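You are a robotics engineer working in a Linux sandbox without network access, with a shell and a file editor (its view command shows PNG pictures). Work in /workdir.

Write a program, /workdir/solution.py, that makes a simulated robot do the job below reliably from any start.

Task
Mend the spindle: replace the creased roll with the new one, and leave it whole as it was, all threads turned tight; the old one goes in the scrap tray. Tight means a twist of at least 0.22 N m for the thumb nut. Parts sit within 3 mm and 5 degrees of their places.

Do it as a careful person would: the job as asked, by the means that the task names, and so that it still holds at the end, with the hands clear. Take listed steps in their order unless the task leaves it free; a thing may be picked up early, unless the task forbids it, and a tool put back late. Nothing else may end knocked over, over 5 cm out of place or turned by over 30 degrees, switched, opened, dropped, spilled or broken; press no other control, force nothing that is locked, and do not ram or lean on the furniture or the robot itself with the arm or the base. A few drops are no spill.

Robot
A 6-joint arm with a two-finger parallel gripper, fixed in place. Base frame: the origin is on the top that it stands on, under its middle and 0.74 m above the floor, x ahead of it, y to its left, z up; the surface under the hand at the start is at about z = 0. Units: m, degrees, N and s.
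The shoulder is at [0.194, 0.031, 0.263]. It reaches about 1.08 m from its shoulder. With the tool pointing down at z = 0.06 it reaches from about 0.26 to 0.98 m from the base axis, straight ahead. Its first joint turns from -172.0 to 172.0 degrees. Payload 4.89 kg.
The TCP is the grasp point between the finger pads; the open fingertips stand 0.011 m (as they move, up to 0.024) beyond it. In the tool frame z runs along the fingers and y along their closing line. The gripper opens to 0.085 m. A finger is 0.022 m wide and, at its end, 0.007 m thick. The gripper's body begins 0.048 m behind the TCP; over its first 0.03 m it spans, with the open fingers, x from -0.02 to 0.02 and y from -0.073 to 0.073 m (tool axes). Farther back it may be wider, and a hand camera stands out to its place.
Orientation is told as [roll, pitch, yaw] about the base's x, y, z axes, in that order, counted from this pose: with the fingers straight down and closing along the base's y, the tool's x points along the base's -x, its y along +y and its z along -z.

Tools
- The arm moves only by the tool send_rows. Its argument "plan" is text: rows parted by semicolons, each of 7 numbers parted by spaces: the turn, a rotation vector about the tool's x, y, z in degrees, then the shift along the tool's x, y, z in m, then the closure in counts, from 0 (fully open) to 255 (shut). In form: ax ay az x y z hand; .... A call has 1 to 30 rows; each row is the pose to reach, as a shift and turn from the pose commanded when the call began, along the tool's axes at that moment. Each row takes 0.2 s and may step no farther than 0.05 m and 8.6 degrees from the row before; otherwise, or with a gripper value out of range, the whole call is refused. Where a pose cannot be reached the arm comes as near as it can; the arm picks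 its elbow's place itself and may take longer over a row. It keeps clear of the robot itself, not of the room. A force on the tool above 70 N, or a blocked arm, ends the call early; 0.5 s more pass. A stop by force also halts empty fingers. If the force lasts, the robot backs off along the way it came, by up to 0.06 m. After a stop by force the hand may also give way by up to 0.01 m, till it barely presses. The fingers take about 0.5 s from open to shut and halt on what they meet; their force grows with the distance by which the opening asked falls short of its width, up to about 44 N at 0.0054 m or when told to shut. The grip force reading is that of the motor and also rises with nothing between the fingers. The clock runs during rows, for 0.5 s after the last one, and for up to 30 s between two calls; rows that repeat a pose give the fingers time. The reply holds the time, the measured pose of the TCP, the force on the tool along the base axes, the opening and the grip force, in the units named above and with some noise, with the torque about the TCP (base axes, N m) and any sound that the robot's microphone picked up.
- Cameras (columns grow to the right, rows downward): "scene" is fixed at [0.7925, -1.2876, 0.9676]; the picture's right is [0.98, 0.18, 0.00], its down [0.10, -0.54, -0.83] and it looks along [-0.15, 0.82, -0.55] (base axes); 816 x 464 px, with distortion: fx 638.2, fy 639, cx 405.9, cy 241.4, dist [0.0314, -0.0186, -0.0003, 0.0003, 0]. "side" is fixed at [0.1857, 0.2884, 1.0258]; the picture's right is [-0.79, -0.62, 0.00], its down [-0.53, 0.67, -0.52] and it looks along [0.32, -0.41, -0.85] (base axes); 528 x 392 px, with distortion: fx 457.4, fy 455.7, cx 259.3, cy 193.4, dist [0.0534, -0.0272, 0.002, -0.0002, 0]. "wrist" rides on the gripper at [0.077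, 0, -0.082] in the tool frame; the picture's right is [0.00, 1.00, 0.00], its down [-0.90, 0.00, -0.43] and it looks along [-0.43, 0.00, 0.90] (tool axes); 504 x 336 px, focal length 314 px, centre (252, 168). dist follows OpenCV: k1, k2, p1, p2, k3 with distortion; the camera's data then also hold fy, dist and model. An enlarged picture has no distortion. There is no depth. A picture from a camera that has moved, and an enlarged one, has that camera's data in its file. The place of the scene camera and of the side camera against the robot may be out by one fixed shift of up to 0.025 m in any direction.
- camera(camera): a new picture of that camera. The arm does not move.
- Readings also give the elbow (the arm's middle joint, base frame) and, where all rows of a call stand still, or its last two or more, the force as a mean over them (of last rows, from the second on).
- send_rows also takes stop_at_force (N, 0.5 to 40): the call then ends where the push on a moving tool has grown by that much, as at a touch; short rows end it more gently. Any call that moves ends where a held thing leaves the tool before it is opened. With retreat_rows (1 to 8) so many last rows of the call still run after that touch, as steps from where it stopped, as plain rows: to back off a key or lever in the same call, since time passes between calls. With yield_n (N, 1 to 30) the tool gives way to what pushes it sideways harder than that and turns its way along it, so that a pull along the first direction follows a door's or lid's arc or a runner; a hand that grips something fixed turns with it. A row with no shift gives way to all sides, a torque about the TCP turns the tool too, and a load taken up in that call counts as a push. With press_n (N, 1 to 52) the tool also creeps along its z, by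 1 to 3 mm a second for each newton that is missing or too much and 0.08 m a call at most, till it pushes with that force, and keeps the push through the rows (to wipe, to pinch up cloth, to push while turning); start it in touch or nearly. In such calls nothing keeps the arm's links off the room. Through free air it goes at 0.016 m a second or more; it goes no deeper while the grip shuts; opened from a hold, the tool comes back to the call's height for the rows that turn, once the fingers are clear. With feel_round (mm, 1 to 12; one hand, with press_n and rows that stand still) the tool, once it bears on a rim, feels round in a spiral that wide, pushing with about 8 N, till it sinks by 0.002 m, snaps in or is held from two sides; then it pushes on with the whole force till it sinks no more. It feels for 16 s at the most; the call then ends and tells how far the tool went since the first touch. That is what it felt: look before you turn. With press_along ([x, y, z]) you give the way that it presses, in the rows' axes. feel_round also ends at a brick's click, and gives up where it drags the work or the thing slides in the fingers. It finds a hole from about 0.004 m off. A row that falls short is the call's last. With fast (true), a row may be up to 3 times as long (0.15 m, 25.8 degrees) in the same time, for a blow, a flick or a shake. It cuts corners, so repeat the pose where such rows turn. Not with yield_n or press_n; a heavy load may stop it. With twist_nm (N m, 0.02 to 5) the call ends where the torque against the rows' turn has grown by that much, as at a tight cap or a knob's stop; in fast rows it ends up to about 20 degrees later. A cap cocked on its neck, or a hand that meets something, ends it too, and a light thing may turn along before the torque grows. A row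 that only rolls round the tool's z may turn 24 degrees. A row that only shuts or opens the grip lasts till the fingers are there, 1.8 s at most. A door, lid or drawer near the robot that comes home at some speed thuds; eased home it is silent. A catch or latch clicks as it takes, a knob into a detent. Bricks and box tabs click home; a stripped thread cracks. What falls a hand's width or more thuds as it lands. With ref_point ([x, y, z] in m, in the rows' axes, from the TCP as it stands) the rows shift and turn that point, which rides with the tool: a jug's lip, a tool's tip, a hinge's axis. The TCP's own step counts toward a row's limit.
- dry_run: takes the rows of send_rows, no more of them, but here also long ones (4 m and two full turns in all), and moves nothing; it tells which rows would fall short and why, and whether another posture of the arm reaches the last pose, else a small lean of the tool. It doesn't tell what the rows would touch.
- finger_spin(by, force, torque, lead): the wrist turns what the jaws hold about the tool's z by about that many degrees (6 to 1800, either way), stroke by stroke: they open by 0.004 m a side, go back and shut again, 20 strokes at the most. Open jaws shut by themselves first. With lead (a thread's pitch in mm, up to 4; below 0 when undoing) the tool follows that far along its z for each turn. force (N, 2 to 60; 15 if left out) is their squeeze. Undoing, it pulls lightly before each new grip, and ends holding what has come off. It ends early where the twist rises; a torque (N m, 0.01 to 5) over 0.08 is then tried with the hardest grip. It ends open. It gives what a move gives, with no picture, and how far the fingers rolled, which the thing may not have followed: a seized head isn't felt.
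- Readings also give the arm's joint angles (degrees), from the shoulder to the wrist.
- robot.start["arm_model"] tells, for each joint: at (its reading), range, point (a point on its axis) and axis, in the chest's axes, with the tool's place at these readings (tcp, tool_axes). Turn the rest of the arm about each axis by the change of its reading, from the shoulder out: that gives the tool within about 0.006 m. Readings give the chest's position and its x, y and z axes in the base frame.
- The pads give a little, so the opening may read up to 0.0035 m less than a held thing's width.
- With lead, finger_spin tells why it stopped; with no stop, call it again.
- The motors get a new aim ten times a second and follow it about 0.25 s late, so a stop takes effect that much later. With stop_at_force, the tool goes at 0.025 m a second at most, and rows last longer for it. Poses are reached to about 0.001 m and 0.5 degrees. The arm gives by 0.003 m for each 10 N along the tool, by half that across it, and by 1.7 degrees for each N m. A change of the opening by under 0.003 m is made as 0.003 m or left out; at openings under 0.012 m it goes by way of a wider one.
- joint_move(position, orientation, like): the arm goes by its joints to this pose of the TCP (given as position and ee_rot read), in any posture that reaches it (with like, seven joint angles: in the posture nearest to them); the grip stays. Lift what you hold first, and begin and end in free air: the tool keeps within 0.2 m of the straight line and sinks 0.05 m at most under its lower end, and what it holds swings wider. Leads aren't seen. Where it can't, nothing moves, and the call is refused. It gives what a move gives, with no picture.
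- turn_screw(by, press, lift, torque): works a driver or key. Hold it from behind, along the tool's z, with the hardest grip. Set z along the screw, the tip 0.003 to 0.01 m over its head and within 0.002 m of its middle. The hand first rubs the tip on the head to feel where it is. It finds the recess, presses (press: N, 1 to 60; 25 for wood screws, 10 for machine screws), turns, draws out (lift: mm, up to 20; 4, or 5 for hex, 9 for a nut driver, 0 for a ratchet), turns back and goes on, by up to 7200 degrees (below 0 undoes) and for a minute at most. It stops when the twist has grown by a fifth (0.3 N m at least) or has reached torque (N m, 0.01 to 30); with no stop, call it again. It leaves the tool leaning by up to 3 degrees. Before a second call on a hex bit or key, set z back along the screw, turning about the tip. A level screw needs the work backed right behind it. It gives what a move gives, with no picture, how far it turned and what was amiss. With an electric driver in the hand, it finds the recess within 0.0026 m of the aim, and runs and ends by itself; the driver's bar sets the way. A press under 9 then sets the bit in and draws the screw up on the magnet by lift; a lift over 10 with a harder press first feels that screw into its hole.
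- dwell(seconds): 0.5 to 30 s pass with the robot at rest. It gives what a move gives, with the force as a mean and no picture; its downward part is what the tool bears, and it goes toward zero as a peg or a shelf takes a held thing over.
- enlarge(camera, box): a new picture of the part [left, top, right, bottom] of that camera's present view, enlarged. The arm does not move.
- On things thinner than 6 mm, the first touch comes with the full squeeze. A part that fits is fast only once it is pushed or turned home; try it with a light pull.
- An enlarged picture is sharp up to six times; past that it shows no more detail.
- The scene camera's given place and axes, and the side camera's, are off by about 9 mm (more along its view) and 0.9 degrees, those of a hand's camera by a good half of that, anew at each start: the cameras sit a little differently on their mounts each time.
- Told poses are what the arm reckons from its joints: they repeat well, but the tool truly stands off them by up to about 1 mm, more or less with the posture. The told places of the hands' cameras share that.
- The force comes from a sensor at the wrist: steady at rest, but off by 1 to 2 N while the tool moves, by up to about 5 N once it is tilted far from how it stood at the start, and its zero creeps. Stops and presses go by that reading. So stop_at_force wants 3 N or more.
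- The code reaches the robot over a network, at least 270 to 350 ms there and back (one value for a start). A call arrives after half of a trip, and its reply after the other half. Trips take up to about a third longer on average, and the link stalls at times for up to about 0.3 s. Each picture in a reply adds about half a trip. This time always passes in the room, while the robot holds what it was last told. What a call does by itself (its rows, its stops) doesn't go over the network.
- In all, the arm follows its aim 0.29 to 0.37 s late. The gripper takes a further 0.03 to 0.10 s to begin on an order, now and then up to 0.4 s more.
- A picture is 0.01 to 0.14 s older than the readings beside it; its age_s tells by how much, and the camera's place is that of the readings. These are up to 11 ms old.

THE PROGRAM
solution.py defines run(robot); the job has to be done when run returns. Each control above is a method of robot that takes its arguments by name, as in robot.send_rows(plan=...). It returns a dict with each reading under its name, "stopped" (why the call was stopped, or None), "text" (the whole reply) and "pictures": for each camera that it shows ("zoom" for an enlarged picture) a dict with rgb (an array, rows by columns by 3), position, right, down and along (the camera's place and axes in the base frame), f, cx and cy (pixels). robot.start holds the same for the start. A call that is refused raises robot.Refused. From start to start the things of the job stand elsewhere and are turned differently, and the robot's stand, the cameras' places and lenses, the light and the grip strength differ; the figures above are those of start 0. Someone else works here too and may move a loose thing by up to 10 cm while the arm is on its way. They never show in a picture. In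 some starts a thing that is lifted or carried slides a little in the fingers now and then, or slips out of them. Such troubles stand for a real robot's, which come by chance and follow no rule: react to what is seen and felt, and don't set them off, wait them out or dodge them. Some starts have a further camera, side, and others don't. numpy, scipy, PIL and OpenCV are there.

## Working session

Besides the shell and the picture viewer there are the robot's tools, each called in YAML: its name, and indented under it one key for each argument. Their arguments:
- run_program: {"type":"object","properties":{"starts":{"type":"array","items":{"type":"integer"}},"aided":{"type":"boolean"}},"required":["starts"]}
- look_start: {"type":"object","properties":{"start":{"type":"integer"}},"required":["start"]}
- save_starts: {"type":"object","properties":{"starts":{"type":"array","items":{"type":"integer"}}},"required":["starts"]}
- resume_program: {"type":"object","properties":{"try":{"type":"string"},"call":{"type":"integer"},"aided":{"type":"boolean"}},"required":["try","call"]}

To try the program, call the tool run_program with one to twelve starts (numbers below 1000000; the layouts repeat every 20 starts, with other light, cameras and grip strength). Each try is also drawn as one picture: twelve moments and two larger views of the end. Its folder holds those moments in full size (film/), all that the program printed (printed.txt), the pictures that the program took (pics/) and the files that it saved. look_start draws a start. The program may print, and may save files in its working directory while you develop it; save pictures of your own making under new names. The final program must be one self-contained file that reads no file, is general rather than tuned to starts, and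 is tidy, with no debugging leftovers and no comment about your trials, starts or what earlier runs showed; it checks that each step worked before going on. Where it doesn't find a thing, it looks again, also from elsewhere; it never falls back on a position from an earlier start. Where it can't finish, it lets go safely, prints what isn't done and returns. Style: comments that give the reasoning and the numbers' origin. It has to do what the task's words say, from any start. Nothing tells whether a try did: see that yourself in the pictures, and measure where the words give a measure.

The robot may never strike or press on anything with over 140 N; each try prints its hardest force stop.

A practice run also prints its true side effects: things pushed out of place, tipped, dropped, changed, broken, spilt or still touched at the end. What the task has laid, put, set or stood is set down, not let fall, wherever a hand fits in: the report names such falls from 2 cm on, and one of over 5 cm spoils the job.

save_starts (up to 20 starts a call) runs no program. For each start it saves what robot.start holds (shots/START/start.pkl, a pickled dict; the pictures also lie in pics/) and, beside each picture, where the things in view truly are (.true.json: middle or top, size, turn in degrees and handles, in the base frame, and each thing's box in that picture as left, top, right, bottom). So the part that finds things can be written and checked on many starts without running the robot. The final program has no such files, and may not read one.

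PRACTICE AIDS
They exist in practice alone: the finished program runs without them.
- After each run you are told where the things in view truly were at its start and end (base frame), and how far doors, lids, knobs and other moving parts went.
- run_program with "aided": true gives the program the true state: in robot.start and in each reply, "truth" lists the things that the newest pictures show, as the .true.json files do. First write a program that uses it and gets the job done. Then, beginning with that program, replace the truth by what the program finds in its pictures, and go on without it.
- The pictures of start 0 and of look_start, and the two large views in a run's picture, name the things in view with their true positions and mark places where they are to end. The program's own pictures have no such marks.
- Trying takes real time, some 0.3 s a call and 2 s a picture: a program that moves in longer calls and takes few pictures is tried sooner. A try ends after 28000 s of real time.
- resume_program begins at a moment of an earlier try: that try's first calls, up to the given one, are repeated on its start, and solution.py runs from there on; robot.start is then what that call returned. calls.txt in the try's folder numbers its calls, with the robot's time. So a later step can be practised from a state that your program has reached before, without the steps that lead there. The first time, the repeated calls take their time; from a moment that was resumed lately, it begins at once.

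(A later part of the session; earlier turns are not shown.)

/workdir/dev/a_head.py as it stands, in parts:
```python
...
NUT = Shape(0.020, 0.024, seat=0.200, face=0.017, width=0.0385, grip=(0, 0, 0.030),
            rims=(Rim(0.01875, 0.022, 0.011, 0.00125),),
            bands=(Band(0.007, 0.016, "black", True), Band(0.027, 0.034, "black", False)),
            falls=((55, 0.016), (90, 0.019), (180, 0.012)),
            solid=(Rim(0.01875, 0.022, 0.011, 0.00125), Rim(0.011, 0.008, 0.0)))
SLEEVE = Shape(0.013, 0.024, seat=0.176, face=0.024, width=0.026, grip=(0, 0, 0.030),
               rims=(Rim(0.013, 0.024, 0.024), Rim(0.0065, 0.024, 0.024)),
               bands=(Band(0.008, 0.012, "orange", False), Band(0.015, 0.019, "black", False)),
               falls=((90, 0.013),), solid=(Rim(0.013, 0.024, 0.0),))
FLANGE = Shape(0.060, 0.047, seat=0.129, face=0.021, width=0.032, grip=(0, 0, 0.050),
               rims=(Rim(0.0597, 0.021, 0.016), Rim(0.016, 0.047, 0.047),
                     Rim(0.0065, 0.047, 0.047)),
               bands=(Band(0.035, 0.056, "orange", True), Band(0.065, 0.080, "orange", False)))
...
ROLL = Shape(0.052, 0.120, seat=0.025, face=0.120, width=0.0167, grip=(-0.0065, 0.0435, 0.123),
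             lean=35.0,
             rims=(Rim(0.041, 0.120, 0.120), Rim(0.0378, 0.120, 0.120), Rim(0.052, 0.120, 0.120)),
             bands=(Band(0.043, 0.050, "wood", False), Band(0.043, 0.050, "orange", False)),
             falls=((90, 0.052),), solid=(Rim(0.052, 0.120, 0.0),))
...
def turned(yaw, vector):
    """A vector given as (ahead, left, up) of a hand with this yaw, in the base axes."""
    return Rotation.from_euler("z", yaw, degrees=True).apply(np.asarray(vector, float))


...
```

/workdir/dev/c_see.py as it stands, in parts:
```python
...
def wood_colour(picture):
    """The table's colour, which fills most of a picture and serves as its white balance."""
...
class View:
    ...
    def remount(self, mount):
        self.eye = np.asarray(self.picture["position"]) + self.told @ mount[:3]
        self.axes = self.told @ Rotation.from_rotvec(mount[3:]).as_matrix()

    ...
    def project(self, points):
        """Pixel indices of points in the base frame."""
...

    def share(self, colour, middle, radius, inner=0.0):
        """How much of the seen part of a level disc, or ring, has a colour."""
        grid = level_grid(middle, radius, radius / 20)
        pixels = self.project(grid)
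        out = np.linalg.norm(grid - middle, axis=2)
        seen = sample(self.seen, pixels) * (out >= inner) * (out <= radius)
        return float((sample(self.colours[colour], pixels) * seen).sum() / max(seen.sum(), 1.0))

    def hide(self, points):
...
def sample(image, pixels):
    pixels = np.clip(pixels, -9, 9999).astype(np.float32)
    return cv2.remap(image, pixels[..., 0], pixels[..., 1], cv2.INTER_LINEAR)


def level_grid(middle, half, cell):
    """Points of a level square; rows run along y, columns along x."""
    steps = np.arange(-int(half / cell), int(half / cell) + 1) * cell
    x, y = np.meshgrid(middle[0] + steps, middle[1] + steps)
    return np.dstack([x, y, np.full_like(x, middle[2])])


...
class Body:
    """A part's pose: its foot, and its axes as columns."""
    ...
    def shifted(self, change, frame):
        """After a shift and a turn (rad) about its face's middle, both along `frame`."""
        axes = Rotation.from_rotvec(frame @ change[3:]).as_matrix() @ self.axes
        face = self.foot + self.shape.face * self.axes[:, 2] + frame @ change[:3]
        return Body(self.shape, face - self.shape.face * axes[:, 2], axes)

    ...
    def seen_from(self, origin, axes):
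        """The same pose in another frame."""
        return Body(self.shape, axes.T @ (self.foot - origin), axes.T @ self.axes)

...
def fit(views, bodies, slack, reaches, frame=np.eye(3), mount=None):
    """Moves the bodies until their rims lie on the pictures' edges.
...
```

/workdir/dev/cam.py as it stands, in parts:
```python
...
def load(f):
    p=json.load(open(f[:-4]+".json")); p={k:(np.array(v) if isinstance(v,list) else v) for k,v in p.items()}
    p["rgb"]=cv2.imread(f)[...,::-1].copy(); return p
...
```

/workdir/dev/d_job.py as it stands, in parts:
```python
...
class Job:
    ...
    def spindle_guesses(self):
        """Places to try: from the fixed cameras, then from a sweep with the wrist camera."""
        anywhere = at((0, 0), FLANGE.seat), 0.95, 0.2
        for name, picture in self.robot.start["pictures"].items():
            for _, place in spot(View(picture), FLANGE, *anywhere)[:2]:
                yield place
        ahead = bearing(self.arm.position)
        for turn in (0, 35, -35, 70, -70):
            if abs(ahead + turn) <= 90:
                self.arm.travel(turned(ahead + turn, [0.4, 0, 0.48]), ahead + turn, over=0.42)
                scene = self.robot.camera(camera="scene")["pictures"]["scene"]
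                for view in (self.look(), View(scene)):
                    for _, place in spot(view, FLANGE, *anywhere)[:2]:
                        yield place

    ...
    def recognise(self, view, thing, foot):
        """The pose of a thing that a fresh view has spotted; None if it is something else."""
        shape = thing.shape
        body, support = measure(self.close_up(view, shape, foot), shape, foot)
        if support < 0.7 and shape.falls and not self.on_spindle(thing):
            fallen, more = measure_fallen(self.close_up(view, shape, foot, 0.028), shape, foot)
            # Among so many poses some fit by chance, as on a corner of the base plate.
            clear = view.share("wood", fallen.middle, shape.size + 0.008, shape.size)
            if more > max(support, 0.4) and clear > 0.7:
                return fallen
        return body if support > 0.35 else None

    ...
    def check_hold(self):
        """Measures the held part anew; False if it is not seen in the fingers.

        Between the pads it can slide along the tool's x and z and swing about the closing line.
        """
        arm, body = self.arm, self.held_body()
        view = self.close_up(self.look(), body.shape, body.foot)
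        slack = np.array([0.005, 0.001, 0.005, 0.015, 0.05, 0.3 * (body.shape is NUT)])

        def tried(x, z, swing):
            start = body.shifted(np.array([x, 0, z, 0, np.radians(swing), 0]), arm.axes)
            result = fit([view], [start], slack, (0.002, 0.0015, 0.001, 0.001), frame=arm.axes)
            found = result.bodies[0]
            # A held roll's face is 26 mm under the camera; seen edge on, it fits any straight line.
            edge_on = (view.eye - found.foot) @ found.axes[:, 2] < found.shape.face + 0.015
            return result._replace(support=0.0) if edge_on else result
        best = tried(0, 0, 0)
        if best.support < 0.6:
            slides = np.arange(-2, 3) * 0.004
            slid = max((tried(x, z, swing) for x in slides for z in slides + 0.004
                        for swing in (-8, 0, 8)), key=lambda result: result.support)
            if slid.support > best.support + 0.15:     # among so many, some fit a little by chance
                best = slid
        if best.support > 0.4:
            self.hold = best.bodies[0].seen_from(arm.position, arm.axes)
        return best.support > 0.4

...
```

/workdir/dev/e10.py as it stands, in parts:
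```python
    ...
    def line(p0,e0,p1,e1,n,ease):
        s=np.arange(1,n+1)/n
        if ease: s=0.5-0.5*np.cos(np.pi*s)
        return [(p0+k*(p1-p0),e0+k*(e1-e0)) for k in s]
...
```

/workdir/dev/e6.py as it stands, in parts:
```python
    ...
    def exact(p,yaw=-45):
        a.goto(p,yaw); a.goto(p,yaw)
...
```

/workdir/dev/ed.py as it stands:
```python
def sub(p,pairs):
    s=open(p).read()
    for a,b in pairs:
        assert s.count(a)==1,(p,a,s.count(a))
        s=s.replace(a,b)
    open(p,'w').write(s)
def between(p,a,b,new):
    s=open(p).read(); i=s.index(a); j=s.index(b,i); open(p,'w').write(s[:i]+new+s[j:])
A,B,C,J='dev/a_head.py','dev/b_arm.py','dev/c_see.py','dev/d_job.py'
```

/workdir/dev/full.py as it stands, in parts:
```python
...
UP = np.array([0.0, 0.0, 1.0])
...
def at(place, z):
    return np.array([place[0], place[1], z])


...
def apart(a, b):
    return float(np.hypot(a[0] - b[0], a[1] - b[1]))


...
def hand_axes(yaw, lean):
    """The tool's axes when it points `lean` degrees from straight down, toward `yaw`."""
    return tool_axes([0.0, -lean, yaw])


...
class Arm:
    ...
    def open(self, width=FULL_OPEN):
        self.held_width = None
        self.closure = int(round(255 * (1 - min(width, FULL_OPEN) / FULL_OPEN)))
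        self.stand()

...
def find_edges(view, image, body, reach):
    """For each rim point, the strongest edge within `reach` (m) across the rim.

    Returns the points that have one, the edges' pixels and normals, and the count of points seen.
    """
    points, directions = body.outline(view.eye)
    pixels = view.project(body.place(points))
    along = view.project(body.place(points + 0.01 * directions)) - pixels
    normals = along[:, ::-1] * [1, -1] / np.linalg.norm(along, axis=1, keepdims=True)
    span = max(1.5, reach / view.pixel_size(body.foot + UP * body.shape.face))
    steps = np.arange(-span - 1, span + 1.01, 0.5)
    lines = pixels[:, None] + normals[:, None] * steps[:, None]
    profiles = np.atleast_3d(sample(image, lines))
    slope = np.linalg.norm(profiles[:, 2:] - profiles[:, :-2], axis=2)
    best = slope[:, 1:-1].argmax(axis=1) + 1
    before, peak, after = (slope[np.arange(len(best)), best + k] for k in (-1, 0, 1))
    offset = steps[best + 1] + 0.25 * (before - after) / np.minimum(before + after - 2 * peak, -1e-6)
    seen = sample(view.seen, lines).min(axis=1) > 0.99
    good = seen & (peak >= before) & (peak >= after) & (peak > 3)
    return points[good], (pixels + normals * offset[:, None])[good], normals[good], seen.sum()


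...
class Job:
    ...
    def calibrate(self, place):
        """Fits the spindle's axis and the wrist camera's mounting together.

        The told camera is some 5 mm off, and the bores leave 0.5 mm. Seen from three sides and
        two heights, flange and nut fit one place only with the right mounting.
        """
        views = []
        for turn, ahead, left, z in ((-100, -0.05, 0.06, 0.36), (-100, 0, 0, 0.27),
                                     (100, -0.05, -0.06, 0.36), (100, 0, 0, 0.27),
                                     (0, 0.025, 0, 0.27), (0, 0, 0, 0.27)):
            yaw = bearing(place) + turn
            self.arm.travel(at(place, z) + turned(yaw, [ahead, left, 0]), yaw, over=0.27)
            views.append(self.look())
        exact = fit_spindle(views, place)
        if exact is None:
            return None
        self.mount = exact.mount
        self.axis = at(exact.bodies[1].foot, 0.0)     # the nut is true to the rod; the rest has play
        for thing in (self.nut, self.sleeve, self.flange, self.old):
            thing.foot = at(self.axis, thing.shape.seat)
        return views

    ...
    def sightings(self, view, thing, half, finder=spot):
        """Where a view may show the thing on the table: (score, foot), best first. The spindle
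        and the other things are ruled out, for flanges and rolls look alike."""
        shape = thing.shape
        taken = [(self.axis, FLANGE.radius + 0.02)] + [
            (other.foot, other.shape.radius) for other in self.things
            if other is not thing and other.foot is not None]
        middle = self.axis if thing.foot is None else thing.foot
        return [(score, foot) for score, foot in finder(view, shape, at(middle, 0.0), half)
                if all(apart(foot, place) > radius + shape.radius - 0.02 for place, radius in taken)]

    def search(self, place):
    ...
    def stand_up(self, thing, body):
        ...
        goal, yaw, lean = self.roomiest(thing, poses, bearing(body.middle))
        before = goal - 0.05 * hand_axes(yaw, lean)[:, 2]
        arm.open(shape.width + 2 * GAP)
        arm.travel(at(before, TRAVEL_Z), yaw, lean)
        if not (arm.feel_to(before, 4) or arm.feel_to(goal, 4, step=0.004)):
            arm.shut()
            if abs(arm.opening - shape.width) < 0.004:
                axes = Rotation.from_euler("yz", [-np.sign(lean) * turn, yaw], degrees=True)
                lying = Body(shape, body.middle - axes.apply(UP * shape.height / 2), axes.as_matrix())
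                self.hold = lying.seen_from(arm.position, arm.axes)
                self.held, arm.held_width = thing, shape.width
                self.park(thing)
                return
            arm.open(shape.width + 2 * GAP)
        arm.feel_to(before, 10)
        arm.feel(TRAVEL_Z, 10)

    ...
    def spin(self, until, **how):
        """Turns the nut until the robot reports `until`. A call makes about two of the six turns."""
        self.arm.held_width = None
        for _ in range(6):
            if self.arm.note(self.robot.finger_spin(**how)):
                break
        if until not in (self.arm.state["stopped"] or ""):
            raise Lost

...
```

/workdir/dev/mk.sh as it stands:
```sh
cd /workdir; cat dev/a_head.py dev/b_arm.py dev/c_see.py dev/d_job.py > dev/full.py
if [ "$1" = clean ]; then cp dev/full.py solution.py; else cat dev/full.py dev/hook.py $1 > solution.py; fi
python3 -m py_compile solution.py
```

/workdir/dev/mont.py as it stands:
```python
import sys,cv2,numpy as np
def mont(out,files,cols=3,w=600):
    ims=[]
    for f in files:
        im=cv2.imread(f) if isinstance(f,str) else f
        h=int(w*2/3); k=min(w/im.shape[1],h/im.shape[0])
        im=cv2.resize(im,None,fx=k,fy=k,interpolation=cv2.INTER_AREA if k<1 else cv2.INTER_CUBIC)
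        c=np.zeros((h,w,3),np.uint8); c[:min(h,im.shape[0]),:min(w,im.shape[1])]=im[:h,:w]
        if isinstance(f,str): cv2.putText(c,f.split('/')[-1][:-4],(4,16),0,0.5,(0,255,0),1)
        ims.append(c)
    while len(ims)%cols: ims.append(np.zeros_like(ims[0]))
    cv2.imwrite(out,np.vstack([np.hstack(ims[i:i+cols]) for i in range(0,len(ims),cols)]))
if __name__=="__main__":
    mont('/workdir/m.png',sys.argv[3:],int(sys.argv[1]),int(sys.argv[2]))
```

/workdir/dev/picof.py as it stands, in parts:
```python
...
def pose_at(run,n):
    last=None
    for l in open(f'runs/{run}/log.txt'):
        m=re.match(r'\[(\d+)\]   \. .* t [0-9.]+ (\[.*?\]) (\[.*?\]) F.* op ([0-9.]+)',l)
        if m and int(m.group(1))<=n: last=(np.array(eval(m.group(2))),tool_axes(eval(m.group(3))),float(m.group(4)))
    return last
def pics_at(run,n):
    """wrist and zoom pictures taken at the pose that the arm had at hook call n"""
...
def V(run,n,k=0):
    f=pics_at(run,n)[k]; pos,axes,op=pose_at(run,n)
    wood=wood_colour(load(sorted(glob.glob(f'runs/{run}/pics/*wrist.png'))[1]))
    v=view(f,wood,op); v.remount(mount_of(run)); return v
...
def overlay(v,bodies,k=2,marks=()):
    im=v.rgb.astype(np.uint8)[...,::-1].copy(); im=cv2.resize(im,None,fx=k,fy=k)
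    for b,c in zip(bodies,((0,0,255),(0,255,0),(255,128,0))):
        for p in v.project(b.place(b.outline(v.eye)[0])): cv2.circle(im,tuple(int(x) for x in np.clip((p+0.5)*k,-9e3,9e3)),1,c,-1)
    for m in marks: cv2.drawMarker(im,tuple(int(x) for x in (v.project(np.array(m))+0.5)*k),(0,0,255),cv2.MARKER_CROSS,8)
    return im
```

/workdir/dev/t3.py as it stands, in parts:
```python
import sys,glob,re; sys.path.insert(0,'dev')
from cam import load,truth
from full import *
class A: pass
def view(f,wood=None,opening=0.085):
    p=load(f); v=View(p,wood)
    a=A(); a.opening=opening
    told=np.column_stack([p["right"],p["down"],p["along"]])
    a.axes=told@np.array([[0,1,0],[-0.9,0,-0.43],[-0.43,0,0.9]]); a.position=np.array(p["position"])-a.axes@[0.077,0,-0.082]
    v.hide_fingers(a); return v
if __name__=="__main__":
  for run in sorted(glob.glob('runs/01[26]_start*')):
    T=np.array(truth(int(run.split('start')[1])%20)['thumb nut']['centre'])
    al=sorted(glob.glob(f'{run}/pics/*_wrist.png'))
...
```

View /workdir/m.png

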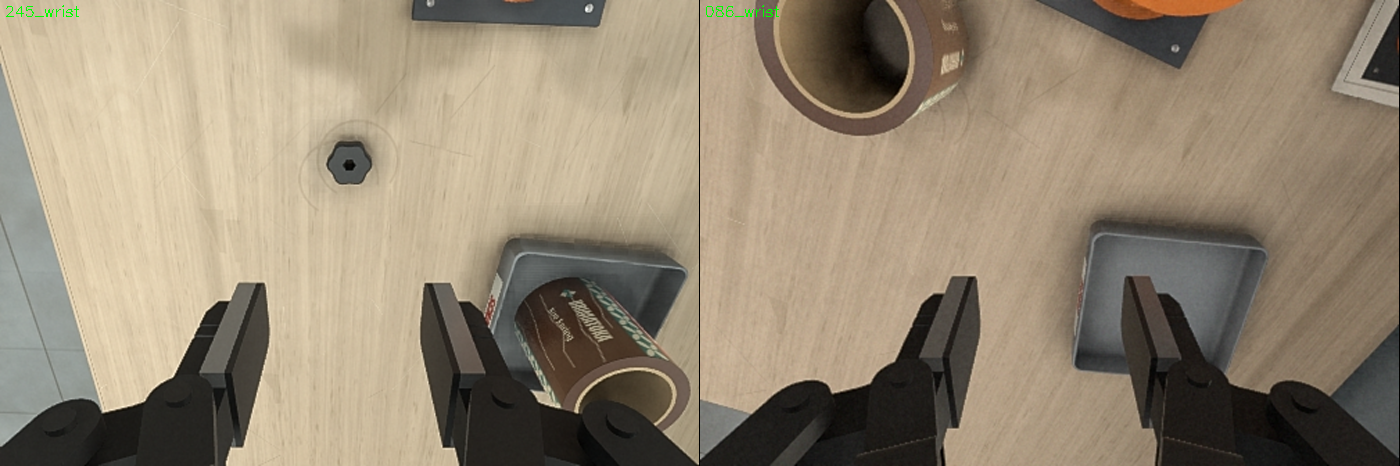

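```bash
cd /workdir; cat > dev/t12.py <<'EOF'
import sys,time; sys.path.insert(0,'dev')
from picof import *
def ring(v,m,shape):
    a=np.linspace(0,2*np.pi,72,endpoint=False)
    p=v.project((m+(shape.size+0.004)*np.column_stack([np.cos(a),np.sin(a),0*a]))[None])
    return f"seen {sample(v.seen,p).mean():.2f} wood {sample(v.seen*v.colours['wood'],p).mean():.2f}"
for run,n,shape,m in (('033_start65',220,NUT,(0.3071,0.4213,0.019)),('033_start71',73,SLEEVE,(0.6444,-0.1507,0.013)),('033_start71',189,SLEEVE,(0.488,-0.2852,0.013))):
    print(run,n,ring(V(run,n,0),np.array(m),shape))
mount=np.array([2.9,-6,6.2,8,2.5,0.5])/1e3
wood=wood_colour(load('runs/022_start46/pics/105_wrist.png'))
def W(f):
    v=view('runs/'+f+'.png',wood,0.04); v.remount(mount); return v
for f,shape,true in (('027_start46/pics/416_wrist',ROLL,(0.603,-0.432,0.052)),('027_start46/pics/420_wrist',ROLL,(0.603,-0.432,0.052)),('022_start46/pics/127_wrist',SLEEVE,(0.404,-0.268,0.013)),('024_start46/pics/187_wrist',SLEEVE,(0.404,-0.268,0.013)),('024_start46/pics/174_wrist',SLEEVE,(0.404,-0.268,0.013)),('022_start46/pics/145_wrist',NUT,(0.496,-0.378,0.019)),('022_start46/pics/162_wrist',NUT,(0.494,-0.378,0.012))):
    print(f,ring(W(f),np.array(true),shape))
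# held roll fits
for n in (112,118,121,126,130):
    pos,axes,op=pose_at('033_start68',n); v=V('033_start68',n,0)
    slack=np.array([0.005, 0.001, 0.005, 0.015, 0.05,0])
    body=Body(ROLL,pos+axes@[0.0646,-0.044,0.1047],axes@hand_axes(0,35).T)
    def tried(x,z,sw,guard):
        r=fit([v],[body.shifted(np.array([x,0,z,0,np.radians(sw),0]),axes)],slack,(0.002,0.0015,0.001,0.001),frame=axes); b=r.bodies[0]
        return r._replace(support=0.) if guard and (v.eye-b.foot)@b.axes[:,2]<0.135 else r
    sl=np.arange(-2,3)*0.004; out=[]
    for guard in (0,1):
        b=max((tried(x,z,s,guard) for x in sl for z in sl+0.004 for s in (-8,0,8)),key=lambda r:r.support)
        h=b.bodies[0].seen_from(pos,axes); x,_,z=h.axes[:,2]
        out.append(f"{b.support:.2f} mid {np.round(h.middle*1e3,1)} lean {np.degrees(np.arctan2(-x,-z)):.1f} eye {((v.eye-b.bodies[0].foot)@b.bodies[0].axes[:,2]-0.12)*1e3:.0f}")
        if guard: cv2.imwrite(f'/tmp/h_{n}.png',overlay(v,[b.bodies[0]],1))
    print(n,f"{tried(0,0,0,1).support:.2f}",out)
EOF
python3 dev/t12.py; python3 dev/mont.py 3 504 /tmp/h_1*.png
```

```text
033_start65 220 seen 0.55 wood 0.47
033_start71 73 seen 1.00 wood 0.55
033_start71 189 seen 0.65 wood 0.65
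027_start46/pics/416_wrist seen 1.00 wood 0.86
027_start46/pics/420_wrist seen 1.00 wood 0.92
022_start46/pics/127_wrist seen 1.00 wood 1.00
024_start46/pics/187_wrist seen 1.00 wood 1.00
024_start46/pics/174_wrist seen 1.00 wood 1.00
022_start46/pics/145_wrist seen 1.00 wood 1.00
022_start46/pics/162_wrist seen 1.00 wood 1.00
112 0.85 ['0.85 mid [ 30.3 -43.3  55.5] lean 34.9 eye 24', '0.85 mid [ 30.3 -43.3  55.5] lean 34.9 eye 24']
118 0.24 ['0.94 mid [ 28.4 -44.1  64.1] lean 30.2 eye 40', '0.94 mid [ 28.4 -44.1  64.1] lean 30.2 eye 40']
121 0.23 ['0.97 mid [ 28.7 -44.3  64.4] lean 30.2 eye 40', '0.97 mid [ 28.7 -44.3  64.4] lean 30.2 eye 40']
126 0.19 ['0.95 mid [ 28.7 -44.   64.1] lean 30.5 eye 40', '0.95 mid [ 28.7 -44.   64.1] lean 30.5 eye 40']
130 0.20 ['0.97 mid [ 28.7 -44.2  64.4] lean 30.3 eye 40', '0.97 mid [ 28.7 -44.2  64.4] lean 30.3 eye 40']
```

View /workdir/m.png

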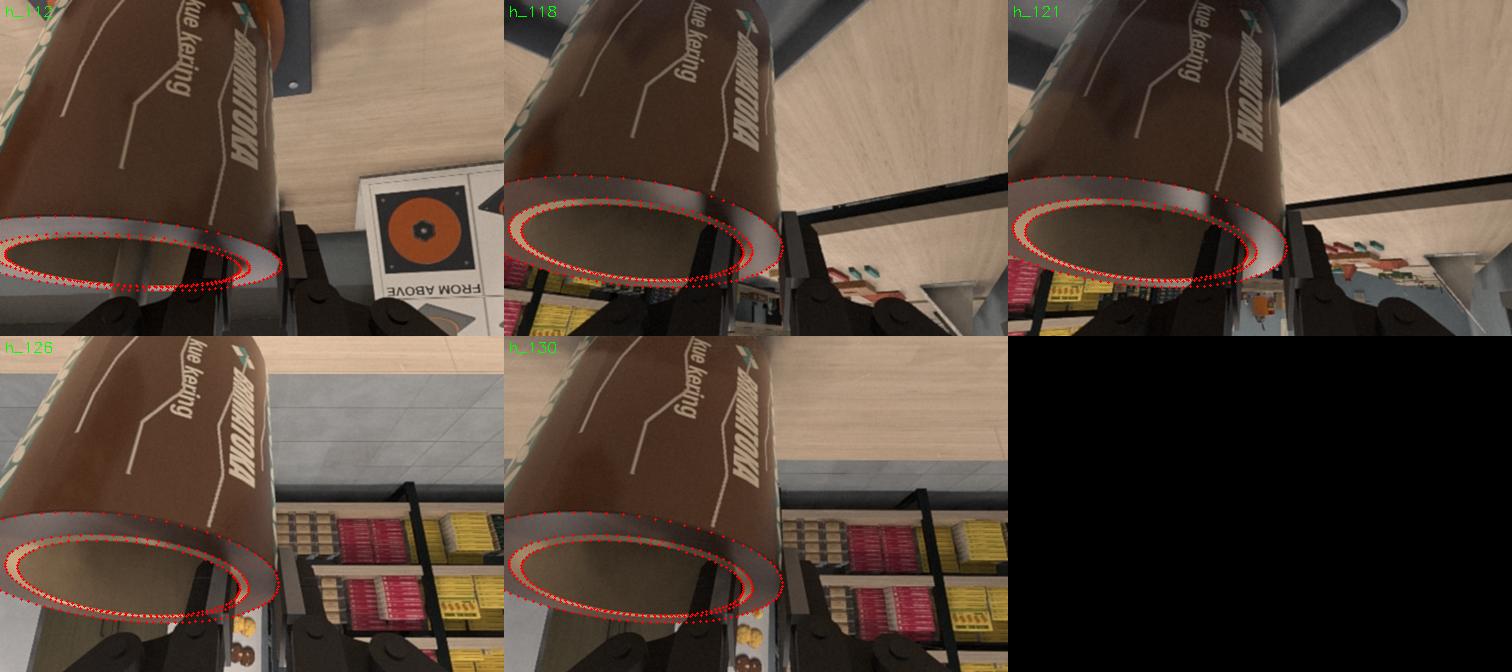

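```bash
cd /workdir; cat > dev/t13.py <<'EOF'
import sys,time; sys.path.insert(0,'dev')
from picof import *
rng=np.random.default_rng(1)
slack=np.array([0.005, 0.001, 0.005, 0.015, 0.05,0])
res={}
for n in (118,126):
    pos,axes,op=pose_at('033_start68',n); v=V('033_start68',n,0)
    for rep in range(8):
        body=Body(ROLL,pos+axes@[0.0646,-0.044,0.1047],axes@hand_axes(0,35).T).shifted(np.r_[rng.uniform(-.002,.002),rng.uniform(-.0007,.0007),rng.uniform(-.002,.002),0,np.radians(rng.uniform(-2,2)),0],axes)
        def tried(x,z,sw,reach):
            r=fit([v],[body.shifted(np.array([x,0,z,0,np.radians(sw),0]),axes)],slack,reach,frame=axes); b=r.bodies[0]
            return r._replace(support=0.) if (v.eye-b.foot)@b.axes[:,2]<0.135 else r
        sl=np.arange(-2,3)*0.004
        for name,sw,reach in (('old',(-8,0,8),(0.002,0.0015,0.001,0.001)),('dense',(-8,-4,0,4,8),(0.002,0.0015,0.001,0.001)),('long',(-8,-4,0,4,8),(0.002,0.002,0.0015,0.0015,0.001,0.001))):
            t=time.time(); rs=[tried(x,z,s,reach) for x in sl for z in sl+0.004 for s in sw]
            res.setdefault(name,[]).append((round(max(r.support for r in rs),2),sum(r.support>0.85 for r in rs),round(time.time()-t,1)))
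for k,v in res.items(): print(k,v)
EOF
python3 dev/t13.py
```

```text
old [(0.94, 1, 0.4), (0.54, 0, 0.4), (0.58, 0, 0.4), (0.94, 1, 0.4), (0.79, 0, 0.4), (0.94, 1, 0.4), (0.93, 1, 0.4), (0.52, 0, 0.4), (0.61, 0, 0.4), (0.74, 0, 0.4), (0.53, 0, 0.4), (0.58, 0, 0.4), (0.95, 1, 0.4), (0.77, 0, 0.4), (0.95, 1, 0.4), (0.95, 1, 0.4)]
dense [(0.94, 2, 0.6), (0.94, 1, 0.6), (0.6, 0, 0.6), (0.94, 2, 0.6), (0.94, 1, 0.6), (0.94, 1, 0.6), (0.94, 2, 0.6), (0.94, 1, 0.6), (0.95, 1, 0.6), (0.74, 0, 0.6), (0.93, 1, 0.6), (0.95, 1, 0.6), (0.95, 1, 0.6), (0.95, 1, 0.6), (0.95, 1, 0.6), (0.95, 1, 0.6)]
long [(0.94, 2, 0.9), (0.94, 1, 0.9), (0.94, 3, 0.9), (0.94, 2, 0.9), (0.94, 2, 0.9), (0.94, 1, 0.9), (0.94, 3, 0.9), (0.94, 2, 0.9), (0.95, 2, 0.9), (0.95, 3, 0.9), (0.95, 2, 0.9), (0.95, 2, 0.9), (0.95, 2, 0.9), (0.95, 3, 0.8), (0.95, 3, 0.9), (0.95, 2, 0.9)]
```

```bash
cd /workdir; cat > dev/t14.py <<'EOF'
import sys,time; sys.path.insert(0,'dev')
from picof import *
from multiprocessing import Pool
def one(run):
    out=[]; name=None
    for l in open(f'runs/{run}/log.txt'):
        m=re.match(r'\[\d+\] pick (.*)',l)
        if m: name=m.group(1).strip()
        m=re.match(r'\[(\d+)\] check_hold hold \[(.*?)\] lean (\S+) (\S+) sup (\S+)',l)
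        if not m or float(m.group(5))>0.8: continue
        n=int(m.group(1)); hold=np.array(m.group(2).split(),float)/1e3; lean=float(m.group(3))
        shape={'thumb nut':NUT,'brake sleeve':SLEEVE,'upper flange':FLANGE}.get(name,ROLL)
        if shape is NUT: continue
        pos,axes,op=pose_at(run,n); fs=pics_at(run,n)
        slack=np.array([0.005, 0.001, 0.005, 0.015, 0.05,0])
        body=Body(shape,pos+axes@hold,axes@hand_axes(0,lean).T)
        R=(0.002,0.002,0.0015,0.0015,0.001,0.001)
        def tried(v,x,z,sw):
            r=fit([v],[body.shifted(np.array([x,0,z,0,np.radians(sw),0]),axes)],slack,R,frame=axes); b=r.bodies[0]
            return r._replace(support=0.) if (v.eye-b.foot)@b.axes[:,2]<shape.face+0.015 else r
        ks=[k for k,f in enumerate(fs) if ('zoom' in f)==(shape is SLEEVE)]
        if not ks: continue
        vs=[V(run,n,k) for k in ks]; v=min(vs,key=lambda v:abs(tried(v,0,0,0).support-float(m.group(5))))
        a=tried(v,0,0,0); sl=np.arange(-2,3)*0.004
        b=max((tried(v,x,z,s) for x in sl for z in sl+0.004 for s in range(-12,13,4)),key=lambda r:r.support)
        d=lambda r:np.round((r.bodies[0].seen_from(pos,axes).foot-hold)*1e3,1)
        out.append(f"{run[9:]} {n} {name[:8]} log {m.group(5)} first {a.support:.2f} {d(a)} multi {b.support:.2f} {d(b)} {'SWITCH' if a.support<0.6 and b.support>a.support+0.15 else ''}")
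    return out
if __name__=='__main__':
    with Pool(4) as p:
        for o in p.map(one,[r[5:] for r in sorted(glob.glob('runs/033_start*'))]): print('\n'.join(o))
EOF
nproc; OMP_NUM_THREADS=1 timeout 550 python3 dev/t14.py
```

```text
2
62 62 brake sl log 0.61 first 0.64 [-0.3  0.1  0.2] multi 0.65 [-1.8  0.2  1. ] 
62 85 upper fl log 0.64 first 0.64 [0.  0.1 0.1] multi 0.66 [-0.   0.1  0.1] 
63 62 brake sl log 0.62 first 0.62 [ 0.2  0.  -0.1] multi 0.63 [ 2.   0.  -1.4] 
63 85 upper fl log 0.67 first 0.67 [-0. -0.  0.] multi 0.69 [ 0.  -0.   0.1] 
64 62 brake sl log 0.62 first 0.62 [ 0.1  0.1 -0.1] multi 0.69 [-2.3  0.   1.4] 
64 85 upper fl log 0.61 first 0.61 [ 0.1 -0.1 -0. ] multi 0.62 [ 0. -0. -0.] 
64 189 upper fl log 0.63 first 0.65 [-0.  -0.1 -0. ] multi 0.65 [-0. -0. -0.] 
65 63 brake sl log 0.60 first 0.61 [-0.2  0.1  0.1] multi 0.66 [ 2.2  0.1 -1.5] 
65 87 upper fl log 0.67 first 0.64 [-0.   0.   0.1] multi 0.65 [-0.   0.   0.1] 
65 143 new roll log 0.80 first 0.80 [-0.3  0.   0.2] multi 0.80 [-0.4  0.   0.3] 
66 63 brake sl log 0.69 first 0.68 [ 0.2  0.1 -0.1] multi 0.72 [-1.2  0.   0.9] 
66 86 upper fl log 0.65 first 0.62 [ 0.  0. -0.] multi 0.64 [ 0.1  0.  -0. ] 
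66 139 new roll log 0.80 first 0.75 [-0.4 -0.5  0.2] multi 0.76 [-0.4 -0.5  0.2] 
67 61 brake sl log 0.61 first 0.64 [ 0.  0. -0.] multi 0.64 [ 0.3 -0.  -0.3] 
67 85 upper fl log 0.63 first 0.64 [ 0.1 -0.  -0. ] multi 0.64 [ 0.1 -0.  -0. ] 
67 201 brake sl log 0.71 first 0.72 [-0.1 -0.1  0. ] multi 0.73 [-0.3 -0.1  0.3] 
68 63 brake sl log 0.61 first 0.61 [-0.   0.1  0.2] multi 0.66 [-2.   0.1  1.3] 
68 89 upper fl log 0.61 first 0.60 [-0.   0.1  0. ] multi 0.61 [0.  0.1 0.1] 
68 118 creased  log 0.75 first 0.00 [0.9 0.3 0.8] multi 0.79 [-12.9  -0.2  27.4] SWITCH
68 121 creased  log 0.73 first 0.00 [ 0.3 -0.8  0.7] multi 0.46 [-18.3  -1.6  17.6] SWITCH
68 126 creased  log 0.50 first 0.00 [0.1 0.8 1.2] multi 0.42 [-14.9   4.   25.8] SWITCH
68 130 creased  log 0.46 first 0.47 [-0.5 -0.5  0.5] multi 0.97 [-8.   0.4  5.5] SWITCH
69 59 brake sl log 0.71 first 0.67 [ 3.7  0.  -2.8] multi 0.72 [ 8.   0.  -6.3] 
69 82 upper fl log 0.61 first 0.58 [-0.1  0.   0. ] multi 0.60 [-0.1  0.   0. ] 
70 67 brake sl log 0.67 first 0.69 [-0.1 -0.  -0.1] multi 0.71 [ 0.1 -0.  -0.1] 
70 92 upper fl log 0.66 first 0.67 [-0. -0. -0.] multi 0.67 [-0. -0. -0.] 
71 62 brake sl log 0.62 first 0.62 [ 0.3 -0.  -0.1] multi 0.65 [-0.8 -0.   0.7] 
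71 83 upper fl log 0.63 first 0.64 [0.  0.1 0.1] multi 0.64 [0.  0.1 0.1] 
72 61 brake sl log 0.63 first 0.63 [ 0.7 -0.  -0.5] multi 0.64 [ 4.4 -0.1 -3.6] 
72 87 upper fl log 0.64 first 0.64 [-0.1 -0.  -0.1] multi 0.66 [-0.1 -0.  -0.1] 
73 60 brake sl log 0.60 first 0.57 [ 0.1 -0.  -0. ] multi 0.61 [ 2.2 -0.  -1.4] 
73 82 upper fl log 0.71 first 0.73 [ 0.  -0.  -0.1] multi 0.73 [ 0.  -0.  -0.1] 
```

```bash
cd /workdir; python3 - <<'EOF'
import sys; sys.path.insert(0,'dev')
from ed import *
between(J,'        def tried(x, z, swing):','        if best.support > 0.4:','''        def tried(x, z, swing, reaches):
            start = body.shifted(np.array([x, 0, z, 0, np.radians(swing), 0]), arm.axes)
            result = fit([view], [start], slack, reaches, frame=arm.axes)
            found = result.bodies[0]
            # The camera is 25 mm over a held roll's face; edge on, rims fit any straight line.
            edge_on = (view.eye - found.foot) @ found.axes[:, 2] < found.shape.face + 0.015
            return result._replace(support=0.0) if edge_on else result
        best = tried(0, 0, 0, (0.002, 0.0015, 0.001, 0.001))
        if best.support < 0.8:
            # A fit finds edges within 2 mm, which is half of 4 mm, or of 4 degrees at a roll's rim.
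            slides = np.arange(-2, 3) * 0.004
            slid = max((tried(x, z, swing, np.repeat([0.002, 0.0015, 0.001], 2))
                        for x, z, swing in product(slides, slides + 0.004, range(-12, 13, 4))),
                       key=lambda result: result.support)
            if slid.support > best.support + 0.12:     # among so many, some fit better by chance
                best = slid
''')
sub(C,[('''    def share(self, colour, middle, radius, inner=0.0):
        """How much of the seen part of a level disc, or ring, has a colour."""
        grid = level_grid(middle, radius, radius / 20)
        pixels = self.project(grid)
        out = np.linalg.norm(grid - middle, axis=2)
        seen = sample(self.seen, pixels) * (out >= inner) * (out <= radius)
        return float((sample(self.colours[colour], pixels) * seen).sum() / max(seen.sum(), 1.0))
''','''    def share(self, colour, middle, radius):
        """How much of the seen part of a level disc has a colour."""
        grid = level_grid(middle, radius, radius / 20)
        pixels = self.project(grid)
        seen = sample(self.seen, pixels) * (np.linalg.norm(grid - middle, axis=2) <= radius)
        return float((sample(self.colours[colour], pixels) * seen).sum() / max(seen.sum(), 1.0))

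    def wood_round(self, middle, radius):
        """How much of a whole level circle is seen to be bare table."""
        circle = np.array([middle + turned(yaw, [radius, 0, 0]) for yaw in range(0, 360, 5)])
        return float(sample(self.colours["wood"] * self.seen, self.project(circle[None])).mean())
''')])
sub(J,[('''            clear = view.share("wood", fallen.middle, shape.size + 0.008, shape.size)
            if more > max(support, 0.4) and clear > 0.7:
''','''            if more > max(support, 0.4) and view.wood_round(fallen.middle, shape.size + 0.004) > 0.6:
''')])
EOF
sh dev/mk.sh; awk 'length>100{print FILENAME": "FNR": "length}' dev/a_head.py dev/b_arm.py dev/c_see.py dev/d_job.py; python3 -m pyflakes dev/full.py 2>&1 | head
```

```text
dev/c_see.py: 275: 101
dev/d_job.py: 133: 101
dev/d_job.py: 202: 101
dev/d_job.py: 218: 101
dev/d_job.py: 347: 102
dev/d_job.py: 534: 101
python3.13: No module named pyflakes
```

```bash
cd /workdir; python3 - <<'EOF'
import sys; sys.path.insert(0,'dev')
from ed import *
sub(J,[('''            if more > max(support, 0.4) and view.wood_round(fallen.middle, shape.size + 0.004) > 0.6:
''','''            clear = view.wood_round(fallen.middle, shape.size + 0.004)
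            if more > max(support, 0.4) and clear > 0.65:
'''),
('''        self.axis = at(exact.bodies[1].foot, 0.0)     # the nut is true to the rod; the rest has play
''','''        self.axis = at(exact.bodies[1].foot, 0.0)   # the nut is true to the rod; the rest has play
'''),
('''                if all(apart(foot, place) > radius + shape.radius - 0.02 for place, radius in taken)]
''','''                if all(apart(foot, place) > size + shape.radius - 0.02 for place, size in taken)]
'''),
('''                lying = Body(shape, body.middle - axes.apply(UP * shape.height / 2), axes.as_matrix())
                self.hold = lying.seen_from(arm.position, arm.axes)
''','''                foot = body.middle - axes.apply(UP * shape.height / 2)
                self.hold = Body(shape, foot, axes.as_matrix()).seen_from(arm.position, arm.axes)
'''),
('''        """Turns the nut until the robot reports `until`. A call makes about two of the six turns."""
''','''        """Turns the nut until the robot reports `until`. A call makes about two of six turns."""
''')])
sub(C,[('''    offset = steps[best + 1] + 0.25 * (before - after) / np.minimum(before + after - 2 * peak, -1e-6)
''','''    bend = np.minimum(before + after - 2 * peak, -1e-6)
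    offset = steps[best + 1] + 0.25 * (before - after) / bend       # a parabola's summit
''')])
EOF
sh dev/mk.sh; awk 'length>100{print FILENAME": "FNR": "length}' dev/full.py
python3 - <<'EOF'
import ast,re,collections
src=open('/workdir/dev/full.py').read(); t=ast.parse(src)
words=collections.Counter(re.findall(r'[A-Za-z_]\w*',re.sub(r'#.*','',src)))
defs=set()
for n in ast.walk(t):
    if isinstance(n,(ast.FunctionDef,ast.ClassDef)): defs.add(n.name)
    if isinstance(n,ast.Name) and isinstance(n.ctx,ast.Store): defs.add(n.id)
    if isinstance(n,ast.Attribute) and isinstance(n.ctx,ast.Store): defs.add(n.attr)
    if isinstance(n,ast.alias): defs.add(n.asname or n.name)
print([d for d in defs if words[d]<2])
for f in ast.walk(t):
    if isinstance(f,ast.FunctionDef):
        st={n.id for n in ast.walk(f) if isinstance(n,ast.Name) and isinstance(n.ctx,ast.Store)}|{a.arg for a in f.args.args}
        ld={n.id for n in ast.walk(f) if isinstance(n,ast.Name) and isinstance(n.ctx,ast.Load)}
        u=st-ld-{'_','self'}
        if u: print(f.name,u)
EOF
```

```text
[]
spindle_guesses {'name'}
```

```bash
cd /workdir; python3 - <<'EOF'
import sys; sys.path.insert(0,'dev')
from ed import *
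sub(J,[('''        for name, picture in self.robot.start["pictures"].items():''','''        for picture in self.robot.start["pictures"].values():''')])
EOF
sh dev/mk.sh
```

```text
(no output)
```

run_program:
  starts: [74]
  aided: true

```text
start 74: the program ran to its end; ended at 839 s after 247 calls; force stops 0; side effects: none; picture: runs/034_start74/film.png
truly, at the start (base frame, m): lower flange middle [0.523, -0.255, 0.041], turned -45.0 degrees; new roll middle [0.637, -0.361, 0.06], turned 64.0 degrees; upper flange middle [0.523, -0.255, 0.153], turned -45.0 degrees; brake sleeve middle [0.523, -0.255, 0.188], turned -45.0 degrees; thumb nut middle [0.523, -0.255, 0.212], turned -45.0 degrees; creased roll middle [0.523, -0.255, 0.085], turned -45.0 degrees; film scrap top [0.872, -0.44, 0.004], turned -73.0 degrees
truly, at the end (base frame, m): lower flange middle [0.523, -0.255, 0.04], turned -46.0 degrees; new roll middle [0.524, -0.256, 0.085], turned 62.0 degrees; upper flange middle [0.524, -0.255, 0.152], turned -44.0 degrees; brake sleeve middle [0.523, -0.255, 0.188], turned -44.0 degrees; thumb nut middle [0.523, -0.255, 0.212], turned -84.0 degrees; creased roll middle [0.879, -0.442, 0.064], turned -98.0 degrees; film scrap top [0.872, -0.44, 0.004], turned -73.0 degrees
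The spindle is mended; the thumb nut took 0.35 N m.
```

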